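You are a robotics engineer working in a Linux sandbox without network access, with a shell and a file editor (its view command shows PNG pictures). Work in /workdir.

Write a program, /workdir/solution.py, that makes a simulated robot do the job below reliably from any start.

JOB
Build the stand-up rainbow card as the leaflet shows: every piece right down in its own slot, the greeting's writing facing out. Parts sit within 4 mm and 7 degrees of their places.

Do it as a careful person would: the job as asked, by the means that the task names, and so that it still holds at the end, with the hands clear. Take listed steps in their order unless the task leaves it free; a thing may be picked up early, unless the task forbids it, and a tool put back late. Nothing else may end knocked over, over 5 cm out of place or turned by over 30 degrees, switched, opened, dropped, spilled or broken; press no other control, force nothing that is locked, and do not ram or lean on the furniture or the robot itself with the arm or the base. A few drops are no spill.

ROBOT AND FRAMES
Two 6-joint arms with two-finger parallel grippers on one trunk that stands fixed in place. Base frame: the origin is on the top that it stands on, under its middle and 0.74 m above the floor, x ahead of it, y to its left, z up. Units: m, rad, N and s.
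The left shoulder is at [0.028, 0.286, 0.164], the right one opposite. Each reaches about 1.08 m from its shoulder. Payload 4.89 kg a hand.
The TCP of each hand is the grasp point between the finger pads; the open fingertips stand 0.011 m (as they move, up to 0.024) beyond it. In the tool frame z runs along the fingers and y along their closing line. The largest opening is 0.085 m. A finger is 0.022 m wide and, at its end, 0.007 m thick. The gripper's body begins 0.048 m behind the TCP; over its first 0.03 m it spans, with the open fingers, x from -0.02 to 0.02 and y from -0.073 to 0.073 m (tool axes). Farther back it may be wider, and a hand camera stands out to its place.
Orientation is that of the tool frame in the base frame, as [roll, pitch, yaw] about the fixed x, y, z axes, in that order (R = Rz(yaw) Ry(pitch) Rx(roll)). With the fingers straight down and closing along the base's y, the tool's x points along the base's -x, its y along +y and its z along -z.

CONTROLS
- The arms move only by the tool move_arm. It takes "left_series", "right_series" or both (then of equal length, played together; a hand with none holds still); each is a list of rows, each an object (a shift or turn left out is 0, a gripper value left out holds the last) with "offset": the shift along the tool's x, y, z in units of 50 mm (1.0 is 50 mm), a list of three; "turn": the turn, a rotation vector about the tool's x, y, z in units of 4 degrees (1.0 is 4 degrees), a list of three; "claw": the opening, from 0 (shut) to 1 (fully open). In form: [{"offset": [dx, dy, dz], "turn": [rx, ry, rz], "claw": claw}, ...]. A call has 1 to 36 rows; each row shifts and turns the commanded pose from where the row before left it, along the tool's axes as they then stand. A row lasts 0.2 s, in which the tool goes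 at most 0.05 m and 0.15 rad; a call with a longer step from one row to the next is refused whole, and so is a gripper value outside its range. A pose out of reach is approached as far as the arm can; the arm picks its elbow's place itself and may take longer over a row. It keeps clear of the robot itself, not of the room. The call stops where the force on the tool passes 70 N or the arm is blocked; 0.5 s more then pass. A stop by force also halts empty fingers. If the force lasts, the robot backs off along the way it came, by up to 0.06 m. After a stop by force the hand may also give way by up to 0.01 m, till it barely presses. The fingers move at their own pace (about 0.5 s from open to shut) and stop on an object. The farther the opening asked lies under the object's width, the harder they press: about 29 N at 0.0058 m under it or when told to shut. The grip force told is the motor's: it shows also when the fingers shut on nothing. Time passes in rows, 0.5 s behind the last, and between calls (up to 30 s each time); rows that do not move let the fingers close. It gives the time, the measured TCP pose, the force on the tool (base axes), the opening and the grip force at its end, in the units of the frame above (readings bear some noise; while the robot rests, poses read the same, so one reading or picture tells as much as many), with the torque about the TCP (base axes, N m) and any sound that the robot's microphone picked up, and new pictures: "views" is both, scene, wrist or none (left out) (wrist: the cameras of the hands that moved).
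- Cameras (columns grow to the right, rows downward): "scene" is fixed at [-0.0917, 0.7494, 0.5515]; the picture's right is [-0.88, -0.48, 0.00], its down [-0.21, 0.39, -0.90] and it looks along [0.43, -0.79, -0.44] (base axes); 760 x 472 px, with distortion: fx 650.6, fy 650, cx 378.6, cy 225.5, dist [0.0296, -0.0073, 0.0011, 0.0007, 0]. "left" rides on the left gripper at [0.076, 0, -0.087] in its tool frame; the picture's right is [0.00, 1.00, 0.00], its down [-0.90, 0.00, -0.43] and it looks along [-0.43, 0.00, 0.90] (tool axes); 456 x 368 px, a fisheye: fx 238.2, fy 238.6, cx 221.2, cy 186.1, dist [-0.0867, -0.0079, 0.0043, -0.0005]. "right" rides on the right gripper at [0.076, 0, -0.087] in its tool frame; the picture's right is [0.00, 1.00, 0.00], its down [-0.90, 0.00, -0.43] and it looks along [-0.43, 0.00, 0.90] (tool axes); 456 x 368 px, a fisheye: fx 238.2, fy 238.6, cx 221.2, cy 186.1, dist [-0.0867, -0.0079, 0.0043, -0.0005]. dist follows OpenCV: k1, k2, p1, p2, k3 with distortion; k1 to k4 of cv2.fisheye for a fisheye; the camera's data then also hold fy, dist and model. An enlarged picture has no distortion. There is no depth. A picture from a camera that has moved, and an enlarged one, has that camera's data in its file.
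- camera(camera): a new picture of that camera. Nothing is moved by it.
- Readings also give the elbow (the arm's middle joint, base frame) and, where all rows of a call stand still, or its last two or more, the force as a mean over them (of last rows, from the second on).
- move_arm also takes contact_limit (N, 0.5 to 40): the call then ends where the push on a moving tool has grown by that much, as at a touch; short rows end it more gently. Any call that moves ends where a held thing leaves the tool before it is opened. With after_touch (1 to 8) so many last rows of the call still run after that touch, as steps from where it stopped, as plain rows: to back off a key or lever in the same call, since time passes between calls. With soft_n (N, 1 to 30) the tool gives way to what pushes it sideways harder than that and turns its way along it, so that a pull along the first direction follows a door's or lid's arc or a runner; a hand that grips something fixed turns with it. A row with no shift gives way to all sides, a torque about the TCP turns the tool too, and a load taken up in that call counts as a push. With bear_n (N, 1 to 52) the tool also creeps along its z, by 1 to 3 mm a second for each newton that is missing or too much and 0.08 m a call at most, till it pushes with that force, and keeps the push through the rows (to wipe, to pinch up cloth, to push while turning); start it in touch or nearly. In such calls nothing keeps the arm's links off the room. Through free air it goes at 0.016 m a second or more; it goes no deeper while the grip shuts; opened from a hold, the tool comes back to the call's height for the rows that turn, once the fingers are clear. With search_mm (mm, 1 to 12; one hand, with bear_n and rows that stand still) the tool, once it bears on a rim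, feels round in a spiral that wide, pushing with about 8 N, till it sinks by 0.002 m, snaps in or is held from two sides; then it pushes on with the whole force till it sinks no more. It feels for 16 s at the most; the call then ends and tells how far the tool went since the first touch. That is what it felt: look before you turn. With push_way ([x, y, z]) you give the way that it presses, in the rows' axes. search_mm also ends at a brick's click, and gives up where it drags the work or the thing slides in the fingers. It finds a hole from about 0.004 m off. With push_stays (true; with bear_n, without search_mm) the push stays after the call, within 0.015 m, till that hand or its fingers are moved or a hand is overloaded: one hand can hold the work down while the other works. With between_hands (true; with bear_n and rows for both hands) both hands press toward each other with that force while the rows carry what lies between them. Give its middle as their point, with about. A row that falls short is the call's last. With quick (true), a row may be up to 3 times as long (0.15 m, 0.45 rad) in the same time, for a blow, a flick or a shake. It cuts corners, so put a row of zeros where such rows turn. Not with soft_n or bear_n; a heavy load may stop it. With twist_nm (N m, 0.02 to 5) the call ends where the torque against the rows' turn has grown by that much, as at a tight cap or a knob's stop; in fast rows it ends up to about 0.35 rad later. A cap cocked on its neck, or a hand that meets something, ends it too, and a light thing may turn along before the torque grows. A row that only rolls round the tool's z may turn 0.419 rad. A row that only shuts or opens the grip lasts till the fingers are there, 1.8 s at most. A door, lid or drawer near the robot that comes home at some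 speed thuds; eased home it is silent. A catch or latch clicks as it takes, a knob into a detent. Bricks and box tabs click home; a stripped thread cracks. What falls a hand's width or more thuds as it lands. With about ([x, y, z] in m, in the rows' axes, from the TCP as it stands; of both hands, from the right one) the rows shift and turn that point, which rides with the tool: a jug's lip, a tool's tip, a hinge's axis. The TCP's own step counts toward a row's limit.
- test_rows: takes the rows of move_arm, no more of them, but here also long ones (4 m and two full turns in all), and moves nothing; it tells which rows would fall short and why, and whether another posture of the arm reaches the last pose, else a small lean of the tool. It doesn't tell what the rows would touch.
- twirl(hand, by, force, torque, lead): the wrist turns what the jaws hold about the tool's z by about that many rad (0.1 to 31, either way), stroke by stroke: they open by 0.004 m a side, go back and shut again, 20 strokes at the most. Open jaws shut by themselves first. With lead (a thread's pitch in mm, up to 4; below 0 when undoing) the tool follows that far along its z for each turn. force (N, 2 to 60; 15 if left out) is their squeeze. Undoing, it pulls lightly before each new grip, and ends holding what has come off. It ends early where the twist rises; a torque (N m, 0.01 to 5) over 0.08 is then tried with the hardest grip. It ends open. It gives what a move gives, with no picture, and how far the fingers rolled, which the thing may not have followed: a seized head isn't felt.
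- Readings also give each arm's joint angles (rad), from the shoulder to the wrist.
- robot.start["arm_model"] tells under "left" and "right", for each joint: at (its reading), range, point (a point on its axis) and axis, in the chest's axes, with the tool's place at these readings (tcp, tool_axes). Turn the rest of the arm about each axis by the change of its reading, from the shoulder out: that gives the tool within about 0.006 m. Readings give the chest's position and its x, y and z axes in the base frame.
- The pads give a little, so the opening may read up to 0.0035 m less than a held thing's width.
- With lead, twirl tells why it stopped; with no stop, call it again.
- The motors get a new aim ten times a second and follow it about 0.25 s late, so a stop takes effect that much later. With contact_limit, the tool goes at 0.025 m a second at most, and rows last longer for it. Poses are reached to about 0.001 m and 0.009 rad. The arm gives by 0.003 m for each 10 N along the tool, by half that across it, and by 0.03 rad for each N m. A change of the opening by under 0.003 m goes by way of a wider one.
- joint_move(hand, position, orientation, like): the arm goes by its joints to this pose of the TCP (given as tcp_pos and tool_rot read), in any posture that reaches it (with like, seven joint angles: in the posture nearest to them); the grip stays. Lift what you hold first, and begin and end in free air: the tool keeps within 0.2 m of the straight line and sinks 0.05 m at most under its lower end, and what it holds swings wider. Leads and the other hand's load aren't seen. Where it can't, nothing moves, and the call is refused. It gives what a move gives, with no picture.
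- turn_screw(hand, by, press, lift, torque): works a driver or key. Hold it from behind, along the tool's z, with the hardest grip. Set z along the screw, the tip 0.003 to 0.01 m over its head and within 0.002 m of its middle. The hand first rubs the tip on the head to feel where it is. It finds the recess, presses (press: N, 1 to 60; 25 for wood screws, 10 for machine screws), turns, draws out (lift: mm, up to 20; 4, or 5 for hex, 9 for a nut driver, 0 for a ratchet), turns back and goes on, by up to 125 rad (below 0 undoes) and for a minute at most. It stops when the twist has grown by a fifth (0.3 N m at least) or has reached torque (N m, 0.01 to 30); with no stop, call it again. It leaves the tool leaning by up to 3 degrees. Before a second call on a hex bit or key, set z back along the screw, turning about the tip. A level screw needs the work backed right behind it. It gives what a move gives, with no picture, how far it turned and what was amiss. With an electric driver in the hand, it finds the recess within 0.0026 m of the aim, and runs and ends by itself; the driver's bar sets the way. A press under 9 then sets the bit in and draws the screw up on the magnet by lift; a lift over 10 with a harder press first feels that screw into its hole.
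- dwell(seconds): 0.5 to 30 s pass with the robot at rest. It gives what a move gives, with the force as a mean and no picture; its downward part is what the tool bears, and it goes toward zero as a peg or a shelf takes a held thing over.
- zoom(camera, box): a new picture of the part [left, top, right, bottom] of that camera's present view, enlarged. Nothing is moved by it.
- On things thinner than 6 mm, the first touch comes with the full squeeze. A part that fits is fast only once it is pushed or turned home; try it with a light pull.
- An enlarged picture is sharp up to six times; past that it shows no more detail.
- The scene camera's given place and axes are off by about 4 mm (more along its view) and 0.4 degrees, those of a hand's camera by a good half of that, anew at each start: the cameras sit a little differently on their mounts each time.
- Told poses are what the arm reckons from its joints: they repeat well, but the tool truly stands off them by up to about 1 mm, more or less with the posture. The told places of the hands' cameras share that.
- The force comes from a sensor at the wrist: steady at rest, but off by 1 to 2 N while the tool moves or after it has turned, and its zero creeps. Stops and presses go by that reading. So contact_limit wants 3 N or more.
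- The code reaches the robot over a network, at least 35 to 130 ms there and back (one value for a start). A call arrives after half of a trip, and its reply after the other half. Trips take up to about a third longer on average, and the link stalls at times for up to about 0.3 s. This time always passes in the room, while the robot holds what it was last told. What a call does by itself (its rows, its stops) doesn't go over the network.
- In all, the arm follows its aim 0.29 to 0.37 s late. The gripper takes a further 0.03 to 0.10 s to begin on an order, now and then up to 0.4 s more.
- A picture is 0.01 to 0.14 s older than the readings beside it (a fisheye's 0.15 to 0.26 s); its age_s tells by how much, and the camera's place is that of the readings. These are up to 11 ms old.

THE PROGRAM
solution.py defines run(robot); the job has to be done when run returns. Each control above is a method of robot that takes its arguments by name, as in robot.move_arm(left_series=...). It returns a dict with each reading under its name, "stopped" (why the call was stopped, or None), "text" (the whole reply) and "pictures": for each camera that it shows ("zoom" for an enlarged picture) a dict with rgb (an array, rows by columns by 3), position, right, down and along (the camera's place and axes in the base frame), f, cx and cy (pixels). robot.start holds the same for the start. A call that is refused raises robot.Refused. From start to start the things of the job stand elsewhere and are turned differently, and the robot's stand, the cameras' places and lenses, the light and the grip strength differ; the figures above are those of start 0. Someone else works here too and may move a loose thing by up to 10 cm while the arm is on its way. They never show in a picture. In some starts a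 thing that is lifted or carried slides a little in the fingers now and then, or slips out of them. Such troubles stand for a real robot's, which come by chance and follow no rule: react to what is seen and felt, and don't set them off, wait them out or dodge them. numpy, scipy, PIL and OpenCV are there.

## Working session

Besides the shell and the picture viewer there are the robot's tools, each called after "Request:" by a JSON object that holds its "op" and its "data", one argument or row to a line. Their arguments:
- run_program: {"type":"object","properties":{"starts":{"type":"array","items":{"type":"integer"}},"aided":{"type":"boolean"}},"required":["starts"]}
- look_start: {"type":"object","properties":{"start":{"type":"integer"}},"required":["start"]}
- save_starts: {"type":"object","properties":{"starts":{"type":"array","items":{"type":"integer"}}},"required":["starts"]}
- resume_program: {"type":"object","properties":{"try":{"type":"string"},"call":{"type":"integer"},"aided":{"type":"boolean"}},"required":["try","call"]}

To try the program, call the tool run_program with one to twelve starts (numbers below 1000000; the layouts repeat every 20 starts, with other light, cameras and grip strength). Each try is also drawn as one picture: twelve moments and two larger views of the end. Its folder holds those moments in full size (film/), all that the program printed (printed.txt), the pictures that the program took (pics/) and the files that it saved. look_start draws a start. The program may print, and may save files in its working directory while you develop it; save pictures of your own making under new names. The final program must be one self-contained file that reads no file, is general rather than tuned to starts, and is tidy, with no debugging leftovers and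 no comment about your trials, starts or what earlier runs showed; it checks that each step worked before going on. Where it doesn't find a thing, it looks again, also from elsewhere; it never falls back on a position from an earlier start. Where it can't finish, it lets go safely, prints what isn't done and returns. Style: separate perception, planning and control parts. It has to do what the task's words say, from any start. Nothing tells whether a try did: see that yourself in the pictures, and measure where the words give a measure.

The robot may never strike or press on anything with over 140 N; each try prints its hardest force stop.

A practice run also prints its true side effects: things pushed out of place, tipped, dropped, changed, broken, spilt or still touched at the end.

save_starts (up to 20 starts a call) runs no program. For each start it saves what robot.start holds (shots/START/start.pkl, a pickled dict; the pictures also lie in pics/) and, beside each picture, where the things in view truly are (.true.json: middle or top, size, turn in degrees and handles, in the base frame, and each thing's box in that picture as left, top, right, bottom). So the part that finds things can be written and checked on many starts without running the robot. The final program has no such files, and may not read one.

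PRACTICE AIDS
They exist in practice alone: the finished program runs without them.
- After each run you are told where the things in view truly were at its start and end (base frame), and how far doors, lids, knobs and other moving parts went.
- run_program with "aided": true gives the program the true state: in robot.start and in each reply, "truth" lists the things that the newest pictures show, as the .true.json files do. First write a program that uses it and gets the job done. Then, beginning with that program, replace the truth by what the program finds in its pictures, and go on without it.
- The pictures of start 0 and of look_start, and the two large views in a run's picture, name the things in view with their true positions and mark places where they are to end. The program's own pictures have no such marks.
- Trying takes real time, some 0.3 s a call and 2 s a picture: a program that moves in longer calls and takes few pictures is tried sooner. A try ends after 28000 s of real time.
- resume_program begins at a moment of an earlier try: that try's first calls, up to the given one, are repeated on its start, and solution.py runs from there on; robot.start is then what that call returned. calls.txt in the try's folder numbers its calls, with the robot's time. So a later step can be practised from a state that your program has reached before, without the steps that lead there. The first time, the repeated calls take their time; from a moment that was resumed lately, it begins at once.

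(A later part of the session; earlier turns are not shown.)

View /workdir/dev/m.png

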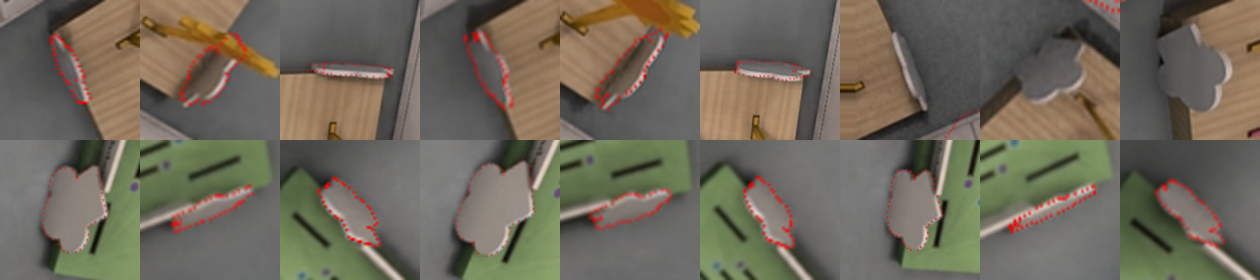

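```bash
cd /workdir && ls && wc -l src/*.py && cat mk.sh && cat src/b_see.py
```

```text
dev
mk.sh
pics
runs
shots
show_truth.py
solution.py
src
src_018
src_020
src_022
src_023
src_024
src_029
src_032
src_048
start0
  289 src/a_kit.py
  583 src/b_see.py
  471 src/c_plan.py
  126 src/d_control.py
  565 src/e_job.py
 2034 total
#!/bin/bash
# mk.sh [dev script]: build solution.py with logging ; mk.sh final: build the clean one
cat src/[a-e]_*.py > dev/core.py
if [ "$1" = final ]; then cp dev/core.py solution.py; else cat dev/core.py dev/wrap.py $1 > solution.py; fi
python3 -c "import solution"
# ======================================================================================
# Perception
# ======================================================================================

NOMINAL_MOUNT = pose((0.076, 0, -0.0875), (0, -25.5 * DEG, 0)) @ pose(turn=(0, 0, 90 * DEG))
FINGERTIP = 24 * MM
UNSEEN = 0.35


def fingertip(gap):
    """How far the fingertips stand beyond the TCP; they swing back on their links as they open."""
    return FINGERTIP - 57 * MM + np.sqrt((57.2 * MM) ** 2 - (gap / 2 - 5 * MM) ** 2)


def gripper_prisms(gap):
    """The hand in its tool frame, as rows of (x from, x to, z from, z to, half y at each z)."""
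    g = gap / 2 / MM
    return MM * np.array([(-11, 11, 12, 24, g + 6.5, g + 6.5),
                          (-11, 11, -19, 12, g + 12.5, g + 12.5),
                          (-11, 11, -59, -19, 62 + g / 2, g + 28),
                          (-11, 11, -92, -59, 48, 64 + g / 2),
                          (-20, 20, -78, -19, 24, g + 15),
                          (-58, 38, -150, -78, 40, 40),
                          (38, 98, -128, -78, 22, 22)])


def finger_solids(tool, gap):
    return [[apply(tool, [(x0, -y, z), (x1, -y, z), (x1, y, z), (x0, y, z)]) for y, z in ((y0, z0), (y1, z1))]
            for x0, x1, z0, z1, y0, y1 in gripper_prisms(gap)[:3]]


class View:
    """A hand camera's picture and pose, with the state of that hand.

    `white` is the colour that this camera gives to grey.
    """

    def __init__(self, picture, frame, white, tool, gap, load=None):
        self.pose, self.tool, self.gap = frame, tool, gap
        self.held = [load[0].faces(tool @ load[1])] if load else []
        self.rgb = picture["rgb"].astype(np.float32) / np.float32(white)
        self.focal = np.array([picture["f"], picture.get("fy", picture["f"])])
        self.centre = np.array([picture["cx"], picture["cy"]]) - 0.5
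        self.fisheye = picture["dist"] if picture.get("model") == "fisheye" else None

    @property
    def eye(self):
        return self.pose[:3, 3]

    def pixel_size(self, frame):
        return np.linalg.norm(self.eye - frame[:3, 3]) / self.focal[0]

    def evened(self):
        """The picture with its dark parts brightened, so that edges count alike in light and shade."""
        return 16 * np.sqrt(self.rgb + 4)

    def project(self, points):
        local = (points - self.eye) @ self.pose[:3, :3]
        if self.fisheye is None:
            scale = 1 / np.maximum(local[..., 2], 1e-3)
        else:
            radius = np.hypot(local[..., 0], local[..., 1]) + 1e-9
            angle = np.arctan2(radius, local[..., 2])
            scale = angle * np.polyval([*self.fisheye[::-1], 1], angle ** 2) / radius
        return self.centre + self.focal * local[..., :2] * scale[..., None]

    def silhouette(self, solids):
        """Where one of these solids is, each given by two end faces."""
        mask = np.zeros(self.rgb.shape[:2], np.uint8)
        for faces in solids:
            first, second = (np.clip(self.project(face), -2e4, 2e4).round().astype(np.int32) for face in faces)
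            sides = np.stack([first, np.roll(first, 1, 0), np.roll(second, 1, 0), second], axis=1)
            for polygon in (first, second, *sides):
                cv2.fillPoly(mask, [polygon], 1)
        return mask

    def covered_by(self, solids, margin=1):
        """Where the hand or one of these solids is."""
        return grown(self.silhouette([*solids, *finger_solids(self.tool, self.gap)]), margin)

    def without(self, solids):
        """The picture with NaN on the hand and on these solids."""
        return np.where(self.covered_by(solids)[..., None], np.float32("nan"), self.rgb)


def grown(mask, pixels):
    return cv2.dilate(mask, np.ones((2 * pixels + 1,) * 2, np.uint8)) > 0


def sample(image, pixels):
    """The image at a 2D array of pixel positions; NaN outside it."""
    return cv2.remap(image, pixels.astype(np.float32), None, cv2.INTER_LINEAR,
                     borderMode=cv2.BORDER_CONSTANT, borderValue=(np.nan,) * 3)


def hue(rgb):
    """Colour without its brightness."""
    return rgb / (np.sum(rgb, axis=-1, keepdims=True) + 1e-6)


def likeness(rgb, colour):
    """About 1 where the hue is that of this colour, 0 where it is grey or another."""
    wanted, seen = hue(colour) - 1 / 3, hue(rgb + 5) - 1 / 3
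    share = seen @ wanted / (wanted @ wanted)
    return np.clip(2 * share - 0.4, 0, 1) * np.clip(5 * (unit(seen) @ unit(wanted)) - 3.3, 0, 1)


def ground_grid(centre, reach, spacing, height):
    steps = np.arange(-reach, reach + spacing / 2, spacing)
    x, y = np.meshgrid(centre[0] + steps, centre[1] + steps)
    return np.dstack([x, y, np.full_like(x, height)])


def table_white(view):
    """The camera's colour cast, from the commonest hue on the table top under it."""
    hues = hue(sample(cv2.blur(view.rgb, (5, 5)), view.project(ground_grid((0.25, 0), 0.25, 0.01, 0))))
    hues = hues[np.isfinite(hues).all(axis=-1)]
    near = cdist(hues, hues) < 0.015
    return 3 * hues[near[np.argmax(near.sum(axis=1))]].mean(axis=0)


def search_board(view, board, centre, reach, known=()):
    """The places where a board's shape fits a top view best, each as rough poses four ways round."""
    spacing, border = 2.5 * MM, 15 * MM
    radius = np.linalg.norm(board.size / 2 + border)
    grid = ground_grid(centre, reach + radius, spacing, BOARD_HEIGHT)
    seen = sample(view.without(other.faces(other.pose) for other in known), view.project(grid))
    top_view = np.nan_to_num(likeness(seen, board.colour), nan=0.2).astype(np.float32)
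    patch = ground_grid((0, 0), round(radius / spacing) * spacing, spacing, 0)
    yaws = np.arange(0, 180, 2) * DEG
    scores = []
    for yaw in yaws:
        beyond = (np.abs(apply(pose(turn=(0, 0, -yaw)), patch)[..., :2]) - board.size / 2).max(axis=-1)
        inside = (beyond < 0) * (0.3 + (beyond > -border))
        outside = (beyond > 0) & (beyond < border)
        template = inside / inside.sum() - outside / outside.sum()
        scores.append(cv2.matchTemplate(top_view, template.astype(np.float32), cv2.TM_CCORR))
    scores = np.array(scores)
    middles = grid[len(patch) // 2:, len(patch) // 2:][:scores.shape[1], :scores.shape[2]]
    for _ in range(2):
        if scores.max() < 0.25:
            return
        _, row, column = np.unravel_index(scores.argmax(), scores.shape)
        near = np.linalg.norm(middles - middles[row, column], axis=-1) < 0.09
        local, guesses = scores[:, near], []
        for _ in range(2):
            k, place = np.unravel_index(local.argmax(), local.shape)
            guesses += [pose(middles[near][place], (0, 0, yaws[k] - turn)) for turn in (0, np.pi)]
            local[np.cos(2 * (yaws - yaws[k])) > 0] = -1
        yield guesses
        scores[:, near] = 0


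def board_edges(board, eye):
    """Points, tangents and normals (away from its colour) of a board's edges that this eye can see."""
    def rectangle(middle, size):
        for axis, sign in itertools.product((0, 1), (1, -1)):
            normal, along = sign * np.eye(3)[axis], np.eye(3)[1 - axis]
            half = size[1 - axis] / 2 - 1.5 * MM
            stations = np.linspace(-half, half, max(3, int(half / (2 * MM))))
            yield middle + normal * size[axis] / 2 + np.outer(stations, along), along, normal

    edges = [(points, along, -normal) for slot in board.slots
             for points, along, normal in rectangle((slot.x, slot.y, 0), (slot.length, board.slot_width))]
    for points, along, normal in rectangle((0, 0, 0), board.size):
        side_width = (eye - points[0]) @ normal * BOARD_HEIGHT / (eye[2] + BOARD_HEIGHT)
        if not 0.8 * MM < side_width < 6 * MM:  # the two edges of a narrow side can't be told apart
            edges.append((points - (0, 0, BOARD_HEIGHT * (side_width > 0)), along, normal))
    return np.hstack([np.broadcast_arrays(*edge) for edge in edges])


def across_edges(view, points, tangents, normals):
    """The pixels of edge points, and there the unit directions across the edges."""
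    pixels = view.project(points)
    across = unit(view.project(points + 1e-4 * tangents) - pixels)[:, ::-1] * (1, -1)
    outward = np.sum((view.project(points + 1e-4 * normals) - pixels) * across, axis=1)
    return pixels, across * np.sign(outward)[:, None]


def peaks(strength, steps):
    """For each row, where its greatest value lies and how great it is; 0 if it lies at an end."""
    best = np.nan_to_num(strength[:, 1:-1]).argmax(axis=1) + 1
    before, peak, after = (strength[np.arange(len(best)), best + k] for k in (-1, 0, 1))
    found = (peak >= before) & (peak >= after)
    shift = (before - after) / (2 * np.minimum(before - 2 * peak + after, -1e-9))
    return steps[best] + np.where(found, shift, 0) * (steps[1] - steps[0]), np.where(found, peak, 0)


def edge_strength(slope):
    """A one-channel image has to fall outward at an edge; a colour image may change in any way."""
    return -slope if slope.ndim == 2 else np.linalg.norm(slope, axis=2)


def search_edges(view, edges, frames, axes, step, image, masked):
    """Which of the frames, shifted up to 12 steps along two of its axes, puts the edges on the image's."""
    points, tangents, normals = edges[:, ::edges.shape[1] // 150 + 1]
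    scale = step / view.pixel_size(frames[0])
    blurred = cv2.GaussianBlur(image, (0, 0), 0.8 * scale)
    blurred[np.isnan(masked[..., 0])] = np.nan
    shifts = step * np.array(list(itertools.product(range(-12, 13), repeat=2))) @ np.eye(3)[list(axes)]
    best, best_score = frames[0], -np.inf
    for frame in frames:
        placed, turn = apply(frame, points), frame[:3, :3].T
        across = across_edges(view, placed, tangents @ turn, normals @ turn)[1] * scale / 2
        pixels = view.project(placed + (shifts @ turn)[:, None])
        slope = sample(blurred, pixels + across) - sample(blurred, pixels - across)
        scores = np.nansum(np.tanh(edge_strength(slope) / 12), axis=1)
        if scores.max() > best_score:
            best, best_score = frame @ pose(shifts[scores.argmax()]), scores.max()
    return best


def fit_edges(view, edges, frame, spans, image, masked, prior, tolerance=0.6):
    """Moves a frame until its edges lie on those of the image, searched within shrinking spans.

    Returns the frame, which edge points are visible, and which agree within that share of the last span.
    """
    points, tangents, normals = edges
    for span in spans:
        turn = frame[:3, :3].T
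        pixels, across = across_edges(view, apply(frame, points), tangents @ turn, normals @ turn)
        steps = np.arange(-span - 1.5, span + 1.6, 0.5)
        lines = pixels[:, None] + steps[:, None] * across[:, None]
        slope = ndimage.gaussian_filter1d(sample(image, lines), 2.0, axis=1, order=1, mode="nearest")
        offset, strength = peaks(edge_strength(slope)[:, 2:-2], steps[2:-2])
        visible = np.isfinite(sample(masked[..., 0], lines)[:, np.abs(steps) < 2.1]).all(axis=1)
        used = visible & (strength > 0.7)
        agree = np.zeros(len(points), bool)
        if used.sum() < 12:
            break
        found = (pixels + offset[:, None] * across)[used]

        def errors(moved):
            return np.sum((view.project(apply(moved, points[used])) - found) * across[used], axis=1)

        def residuals(change):
            moved = frame @ pose(change[:3], change[3:])
            error = errors(moved) / (span / 4)
            return np.r_[np.sign(error) * np.sqrt(np.log1p(error ** 2)), prior(moved)]

        change = least_squares(residuals, np.zeros(6), x_scale=1e-3, max_nfev=20).x
        frame = frame @ pose(change[:3], change[3:])
        agree[used] = np.abs(errors(frame)) < tolerance * span
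    return frame, visible, agree


def held_near(guess, centre, spreads):
    """A prior for fit_edges: shifts (mm) and turns (mrad) about a point of the frame stay this small."""
    return lambda frame: twist(pose(-centre) @ inv(guess) @ frame @ pose(centre)) / (MM * np.array(spreads))


def behind_pieces(view, board, frame, pieces):
    """The picture with NaN where the hand and the pieces hide the board, if it has this pose."""
    standing = [piece.faces(piece.slot.seat(frame if piece.slot.board is board else None))
                for piece in pieces
                if piece.slot and (piece.slot.board is board or piece.slot.board.pose is not None)]
    return view.without(standing + view.held)


def fit_board(view, board, guess, pieces, slack=1.0):
    """Refines a board's pose on its edges. Returns it with the share of the edges that agree."""
    def prior(frame):
        level = np.r_[(frame[2, 3] - BOARD_HEIGHT) / (0.4 * MM), frame[:2, 2] / 0.0006]
        return np.r_[level / slack, twist(inv(guess) @ frame) / np.repeat((0.01, 0.1), 3)]

    masked = behind_pieces(view, board, guess, pieces)
    edges = board_edges(board, apply(inv(guess), view.eye))
    pixel = view.pixel_size(guess)
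    spans = np.maximum((4, 3, 2, 1.5), np.array([5, 2.5, 1.5, 1]) * MM / pixel)
    frame, visible, agree = fit_edges(view, edges, guess, spans, view.rgb @ board.tint, masked, prior, 0.85)
    ends = edges[2][:, 0] != 0
    return frame, min((agree[ends].sum() + 2) / (visible[ends].sum() + 2),
                      agree[~ends].sum() / max(visible[~ends].sum(), 50))


def fit_edge_on(view, piece, frame):
    """Corrects the plane of a held piece, which the camera of its own hand sees as a narrow strip."""
    eye = apply(inv(frame), view.eye)
    edges = piece.silhouette(eye, 1.5 * MM)
    sight_lines = (edges[0] - eye) * (1, 0, 1)
    distance = np.linalg.norm(sight_lines, axis=1)
    covers = cdist(unit(sight_lines), unit(sight_lines)) * distance < MM
    shown = ~(covers & (distance < distance[:, None] - 5 * MM)).any(axis=1)
    pinch = apply(inv(frame) @ view.tool, (0, 0, FINGERTIP - 8 * MM))
    prior = held_near(frame, pinch, (0.01, 0.15, 0.01, 2, 0.01, 2))
    return fit_edges(view, edges[:, shown], frame, (2.5, 1.5), view.evened(), view.without([]), prior)[0]


def fit_fingers(view, tool):
    """Where the other hand's shut fingers appear, seen from their flat side."""
    side = np.sign(apply(inv(tool), view.eye)[1])
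    flanks = [(MM * np.array([11 * x, 8 * side, z]), (0, 0, 1), (x, 0, 0)) for x in (-1, 1) for z in range(-10, 19)]
    spans = np.maximum(1.5, np.array([3, 1.5, 1]) * MM / view.pixel_size(tool))
    prior = held_near(tool, np.zeros(3), (2, 0.01, 0.01, 0.01, 0.5, 0.01))
< truncated lines 324-344 >
...mage, masked, prior)
    change = twist(pose(-pinch) @ inv(guess) @ frame @ pose(pinch))
    slide = pose(change[:3] * (1, 0, 1)) @ turned_about(pinch, change[3:] * (0, 1, 0))
    return hold @ slide, agree.sum() / max(visible.sum(), len(agree) / 2)


def locate_held(view, piece, tool, hold):
    """A piece's pose in the other hand, where it may have slid, swung or be upside down; None if not seen."""
    tool = fit_fingers(view, tool)
    upside_down = hold @ turned_about((0, 0, piece.height / 2), (0, np.pi, 0))
    far = (max(2 * MM, piece.half_width / 25), MM)
    best, needed = None, 0.5
    for guess, steps in ((hold, (MM,)), (hold, far), (upside_down, far)):
        fit, support = fit_face_on(view, piece, tool, guess, steps)
        if support > needed:
            best, needed = fit, support + 0.03
    return best


def upper_rim(view, image, piece, frame):
    """The image's values along the visible part of a piece's upper rim, if the piece has this pose."""
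    points, normals = piece.rim(2 * MM)
    eye = apply(inv(frame), view.eye)
    heights = apply(frame, points)[:, 2]
    shown = (np.sum(unit(eye - points) * normals, axis=1) > 0.3) & (heights > heights.max() - 0.4 * np.ptp(heights))
    values = sample(image, view.project(apply(frame, points))[None])[0]
    return values[shown & np.isfinite(values.reshape(len(points), -1)).all(axis=1)]


def piece_support(view, piece, frame):
    """The share of a piece's upper rim that shows its colour, if the piece has this pose."""
    colours = upper_rim(view, view.without([]), piece, frame)
    wanted = hue(piece.colour)
    tolerance = 0.04 + 0.45 * np.linalg.norm(wanted - 1 / 3)
    return np.sum(np.linalg.norm(hue(colours) - wanted, axis=1) < tolerance) / max(len(colours), 4)


def locate_board(view, board, pieces, guesses, slack=1.0):
    """The best fit of a board from rough poses; None unless it and its pieces are plainly seen."""
    best, best_score = None, 0.0
    for guess in guesses:
        turned = [guess @ pose(turn=(0, 0, angle)) for angle in np.arange(-6, 7, 1.5) * DEG]
        frame = search_edges(view, board_edges(board, apply(inv(guess), view.eye)), turned, (0, 1), 2.2 * MM,
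                             view.rgb @ board.tint, behind_pieces(view, board, guess, pieces))
        frame, _ = fit_board(view, board, frame, pieces, slack)
        frame, support = fit_board(view, board, frame, pieces, slack)
        shown = np.mean([piece_support(view, piece, piece.slot.seat(frame))
                         for piece in pieces if piece.slot and piece.slot.board is board] or [1])
        if support > 0.72 and shown > 0.2 and support + shown > best_score:
            best, best_score = frame, support + shown
    return best


def locate_leaflet(views, racks):
    """A frame on the leaflet's lower edge, which is the plainest pale edge on the table behind the racks."""
    behind = np.mean([apply(rack.pose, (0, rack.size[1] / 2, -BOARD_HEIGHT)) for rack in racks], axis=0)
    sides = [[(x, y, 0) for y in np.linspace(-0.12, 0.12, 40)] for x in (-3 * MM, 3 * MM)]

    def contrast(frame):
        paleness = [sample(view.rgb, view.project(apply(frame, sides))).min(axis=-1) for view in views]
        return np.nansum(np.tanh(10 * np.diff(np.log1p(paleness), axis=1)))

    return max((pose(behind + (x * MM, 0, 0), (0, 0, yaw * DEG)) for x in range(4, 90, 2) for yaw in range(-8, 9)),
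               key=contrast)


def ink_share(view, frame):
    """How much of the banner's face toward the camera is covered with dark writing; None if it is hidden."""
    y = np.copysign(THICKNESS / 2, apply(inv(frame), view.eye)[1])
    x, z = np.meshgrid(np.linspace(-36, 36, 150) * MM, np.linspace(21, 33, 25) * MM)
    shade = sample(view.without([]), view.project(apply(frame, np.dstack([x, np.full_like(x, y), z])))).sum(axis=-1)
    shade = shade[np.isfinite(shade)]
    return np.mean(shade < 0.72 * np.percentile(shade, 75)) if len(shade) > x.size / 2 else None


def colour_map(view, piece, kit):
    """For each pixel, from 0 to 1, how much it looks like this loose piece."""
    rgb = cv2.GaussianBlur(view.rgb, (0, 0), 0.7) + 2
    wanted = hue(piece.colour)

    def distinct(colour):
        return np.linalg.norm(hue(colour) - wanted) > 0.07

    rivals = filter(distinct, [np.ones(3)] + [thing.colour for thing in kit.boards + kit.pieces])
    own, *others = (np.linalg.norm(hue(rgb) - hue(colour), axis=-1) for colour in (piece.colour, *rivals))
    nearest = np.min(others, axis=0)
    likely = np.clip(0.5 + 2 * (nearest - own) / (nearest + own), 0, 1)
    if not distinct(np.ones(3)):
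        paleness = np.clip(rgb.min(axis=-1), 1, 255)
        usual = np.median(paleness[paleness > 0.5 * paleness.mean()])
        window = 2 * int(min(0.07 * view.focal[0] / view.eye[2], 100)) + 1
        around = cv2.medianBlur(np.uint8(np.where(paleness < 0.5 * usual, usual, paleness)), window)
        likely *= np.clip(5 * (paleness / np.maximum(around, 0.85 * usual) - 1.15), 0, 1)
    standing = kit.standing()
    hidden = view.covered_by(other.faces(other.pose) for other in standing)
    likely[hidden] = np.maximum(likely[hidden], UNSEEN)
    likely[view.covered_by((other.faces(other.pose) for other in standing if not distinct(other.colour)), 3)] = UNSEEN
    return likely.astype(np.float32)


def colour_patches(view, piece, kit):
    """The middles and areas of the patches that have a piece's colour, on the table before the leaflet."""
    spacing, far_end = 2 * MM, kit.leaflet[0, 3]
    grid = ground_grid(piece.last_known[:2, 3], 0.45, spacing, BOARD_HEIGHT)
    shown = sample(colour_map(view, piece, kit), view.project(grid)) > 0.55
    shown &= (grid[..., 0] > -0.03) & (grid[..., 0] < far_end)
    labels, count = ndimage.label(ndimage.binary_dilation(shown, iterations=4))
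    areas = ndimage.sum_labels(shown, labels, range(1, count + 1)) * spacing ** 2
    patches = [(grid[shown & (labels == k + 1)].mean(axis=0), areas[k]) for k in np.flatnonzero(areas > 5e-5)]
    return [(middle, area) for middle, area in patches if middle[0] < far_end - 25 * MM]


def overlap(views, maps, piece, frame):
    """How well, from 0 to 1, a piece with this pose and the patches of its colour there cover each other."""
    both = either = 0
    for view, image in zip(views, maps):
        shape = view.silhouette([piece.faces(frame)])
        near = grown(shape, int(15 * MM / view.pixel_size(frame))) & (image != np.float32(UNSEEN))
        both += np.minimum(shape, image)[near].sum()
        either += np.maximum(shape, image)[near].sum()
    return both / max(either, 100)


def outline_support(views, piece, frame):
    """The share of a piece's outline across which the pictures change sharply, if it has this pose."""
    changes = []
    for view in views:
        points, tangents, normals = piece.silhouette(apply(inv(frame), view.eye), 2 * MM)
        turn = frame[:3, :3].T
        pixels, across = across_edges(view, apply(frame, points), tangents @ turn, normals @ turn)
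        inside, outside = sample(view.evened(), np.array([pixels - 2 * across, pixels + 2 * across]))
        changes.extend(np.linalg.norm(inside - outside, axis=1))
    return np.sum(np.array(changes) > 20) / max(np.isfinite(changes).sum(), 1)


def levelled(piece, frame):
    """This pose, or exactly flat on the table or on a board if the piece lies nearly so."""
    points = apply(frame, piece.points)
    middle, normal = points.mean(axis=0), frame[:3, 1] * np.sign(frame[2, 1])
    for level in np.array([0, BOARD_HEIGHT]) + THICKNESS / 2:
        if np.abs(points[:, 2] - level).max() < 4.5 * MM:
            return raised(turned_about(middle, np.cross(normal, (0, 0, 1))) @ frame, level - middle[2])
    return frame


def rim_shows(views, maps, piece, frame, needed):
    """Whether two of the views show the piece's upper rim, if it has this pose."""
    rims = [upper_rim(view, image, piece, frame) for view, image in zip(views, maps)]
    return sum(len(rim) > 8 and rim.mean() > needed for rim in rims) > 1


def locate_loose(views, piece, kit, centre):
    """The pose of a lost piece near this point, in one of its slots or not; None if it isn't there."""
    maps = [colour_map(view, piece, kit) for view in views]
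    search = PoseSearch(views, maps, piece, centre)
    frame = search.by_colour()
    score = overlap(views, maps, piece, frame)
    for slot in (piece.home, piece.goal):
        for seat in slot.swayed_seats():
            if rim_shows(views, maps, piece, seat, 0.7) and score < max(0.6, overlap(views, maps, piece, seat) + 0.15):
                return slot.seat()
    support = outline_support(views, piece, frame) if score > 0.5 else 0
    if support < 0.9:
        leaning = search.by_edges()
        if rim_shows(views, maps, piece, leaning, 0.5) and outline_support(views, piece, leaning) > max(support, 0.5) + 0.1:
            return leaning
    return levelled(piece, frame) if support > 0.55 else None


class PoseSearch:
    """Searches for the pose of a piece that lies or leans anyhow near a point.

    Random poses of the piece's middle are scored in all views, and the best are improved in ever smaller steps.
    """
    SEEDS = 30000

    def __init__(self, views, maps, piece, centre):
        self.views, self.maps, self.rng = views, maps, np.random.default_rng(0)
        self.pixels = [view.pixel_size(pose(centre)) for view in views]
        rim, self.normals = piece.rim(min((piece.height + piece.half_width) / 16, 11 * MM))
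        self.middle = rim.mean(axis=0)
        self.rim, self.points = rim - self.middle, piece.points - self.middle
        cells = np.vstack([ground_grid(centre, 0.12, 3 * MM, z) for z in np.arange(2, 150, 6) * MM])
        evidence = self._seen(maps, cells).prod(axis=0) + 1e-6
        self.cells = cells[evidence > 0.5 * evidence.max()]

    def by_colour(self):
        """The pose that best has the piece's colour just inside its outline and none just outside."""
        turns = self._turns(self.rng.normal(90, np.resize((10, 60), self.SEEDS)))
        shifts = self.rng.choice(self.cells, self.SEEDS) - turns.apply(self.rng.choice(self.points, self.SEEDS))
        return self._improve(self._colour_scores, turns, shifts, 6 * MM)

    def by_edges(self):
        """The best steep pose, in which the faces may be too shaded to tell and only the upper rim is lit."""
        turns = self._turns(self.rng.uniform(-55, 55, self.SEEDS))
        upward = turns.inv().apply(self.rng.normal((0, 0, 1), 0.5, (self.SEEDS, 3)))
        shifts = self.rng.choice(self.cells, self.SEEDS) - turns.apply(self.rim[(upward @ self.rim.T).argmax(axis=1)])
        return self._improve(self._edge_scores, turns, shifts, 3 * MM)

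    def _turns(self, tilts):
        rolls, yaws = self.rng.uniform(0, 360, (2, len(tilts)))
        return Rotation.from_euler("yxz", np.c_[rolls, tilts, yaws], degrees=True)

    def _seen(self, images, points):
        return np.array([np.nan_to_num(sample(image, view.project(points)), nan=UNSEEN)
                         for view, image in zip(self.views, images)])

    def _blurred(self, images, blur):
        return [cv2.GaussianBlur(image, (0, 0), blur / pixel) for image, pixel in zip(images, self.pixels)]

    def _colour_scores(self, turns, shifts, blur):
        points = np.vstack([self.rim + offset * self.normals for offset in (-1.2 * MM, 0.2 * MM + 2 * blur)])
        placed = points @ turns.swapaxes(1, 2) + shifts[:, None]
        seen = self._seen(self._blurred(self.maps, blur), placed)
        inside, outside = seen.reshape(len(seen), len(shifts), 2, -1).mean(axis=(0, 3)).T
        return inside - outside - 20 * np.maximum(-placed[:, :len(self.rim), 2].min(axis=1), 0)

    def _edge_scores(self, turns, shifts, blur):
        rim = self.rim @ turns.swapaxes(1, 2) + shifts[:, None]
        normals, faces = self.normals @ turns.swapaxes(1, 2), turns[:, None, :, 1]
        tangents, contrast = np.cross(normals, faces), 0
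        for view, image in zip(self.views, self._blurred([view.evened() for view in self.views], 0.7 * blur)):
            sight = view.eye - rim
            side = -np.sign(np.sum(sight * faces, axis=-1) * np.sum(sight * normals, axis=-1))
            edge = rim + side[..., None] * faces * THICKNESS / 2
            across = unit(np.cross(tangents, sight)) * (0.6 * MM + blur)
            change = sample(image, view.project(edge + across)) - sample(image, view.project(edge - across))
            contrast += np.nan_to_num(np.tanh(np.linalg.norm(change, axis=-1) / 20)).mean(axis=1) / len(self.views)
        nearness = [np.exp(-(ndimage.distance_transform_edt(likely < 0.5) * pixel / (MM + 1.5 * blur)) ** 2)
                    for likely, pixel in zip(self.maps, self.pixels)]
        upper = np.clip(2.5 * normals[..., 2] - 1, 0, 1) * (rim[..., 2] > shifts[:, 2:])
        lit = np.sum(upper * self._seen(nearness, rim).mean(axis=0), axis=1) / (upper.sum(axis=1) + 3)
        floating = np.abs(rim[..., 2].min(axis=1)[:, None] - (0, BOARD_HEIGHT)).min(axis=1)
        return contrast + 0.5 * lit - 10 * floating

    def _improve(self, scores, turns, shifts, first_step):
        score = scores(turns.as_matrix(), shifts, first_step - MM)
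        for step, kept in zip(np.geomspace(first_step, 0.2 * MM, 24), np.geomspace(200, 3, 24).astype(int)):
            parents = np.repeat(np.argsort(-score)[:kept], 60)
            change = self.rng.normal(0, step, (len(parents), 6)) * np.tile(np.linspace(0, 1.5, 60), kept)[:, None]
            half_turns = Rotation.from_rotvec(np.outer(np.arange(len(parents)) % 60 == 1, (0, np.pi, 0)))
            nudges = Rotation.from_rotvec(change[:, 3:] * (2, 2, 1) / self.rim.std(axis=0).max())
            turns, shifts = nudges * turns[parents] * half_turns, shifts[parents] + change[:, :3] * (1, 1, 2)
            score = scores(turns.as_matrix(), shifts, max(0.7 * step, 0.5 * MM))
            best = score.reshape(kept, 60).argmax(axis=1) + 60 * np.arange(kept)
            turns, shifts, score = turns[best], shifts[best], score[best]
        best = score.argmax()
        return pose(shifts[best], turns[best].as_rotvec()) @ pose(-self.middle)


def solve_mount(tools, sightings):
    """The camera's pose on the tool, from tool poses and one board's poses in the camera's frame."""
    first = tools[0] @ NOMINAL_MOUNT @ sightings[0]
    noise = MM * np.array([0.15, 0.15, 0.2, 1.5, 1.5, 0.7])
    tolerance = MM * np.array([3, 3, 3, 4, 4, 4])

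    def unpack(x):
        return NOMINAL_MOUNT @ pose(x[:3], x[3:6]), first @ pose(x[6:9], x[9:])

    def residuals(x):
        mount, board = unpack(x)
        errors = [twist(inv(board) @ tool @ mount @ seen) / noise for tool, seen in zip(tools, sightings)]
        level = np.r_[(board[2, 3] - BOARD_HEIGHT) / (0.6 * MM), board[:2, 2] / 0.002]
        return np.r_[np.ravel(errors), level, x[:6] / tolerance]

    result = least_squares(residuals, np.zeros(12), x_scale=1e-3)
    return unpack(result.x)[0], np.abs(result.fun).max()
```

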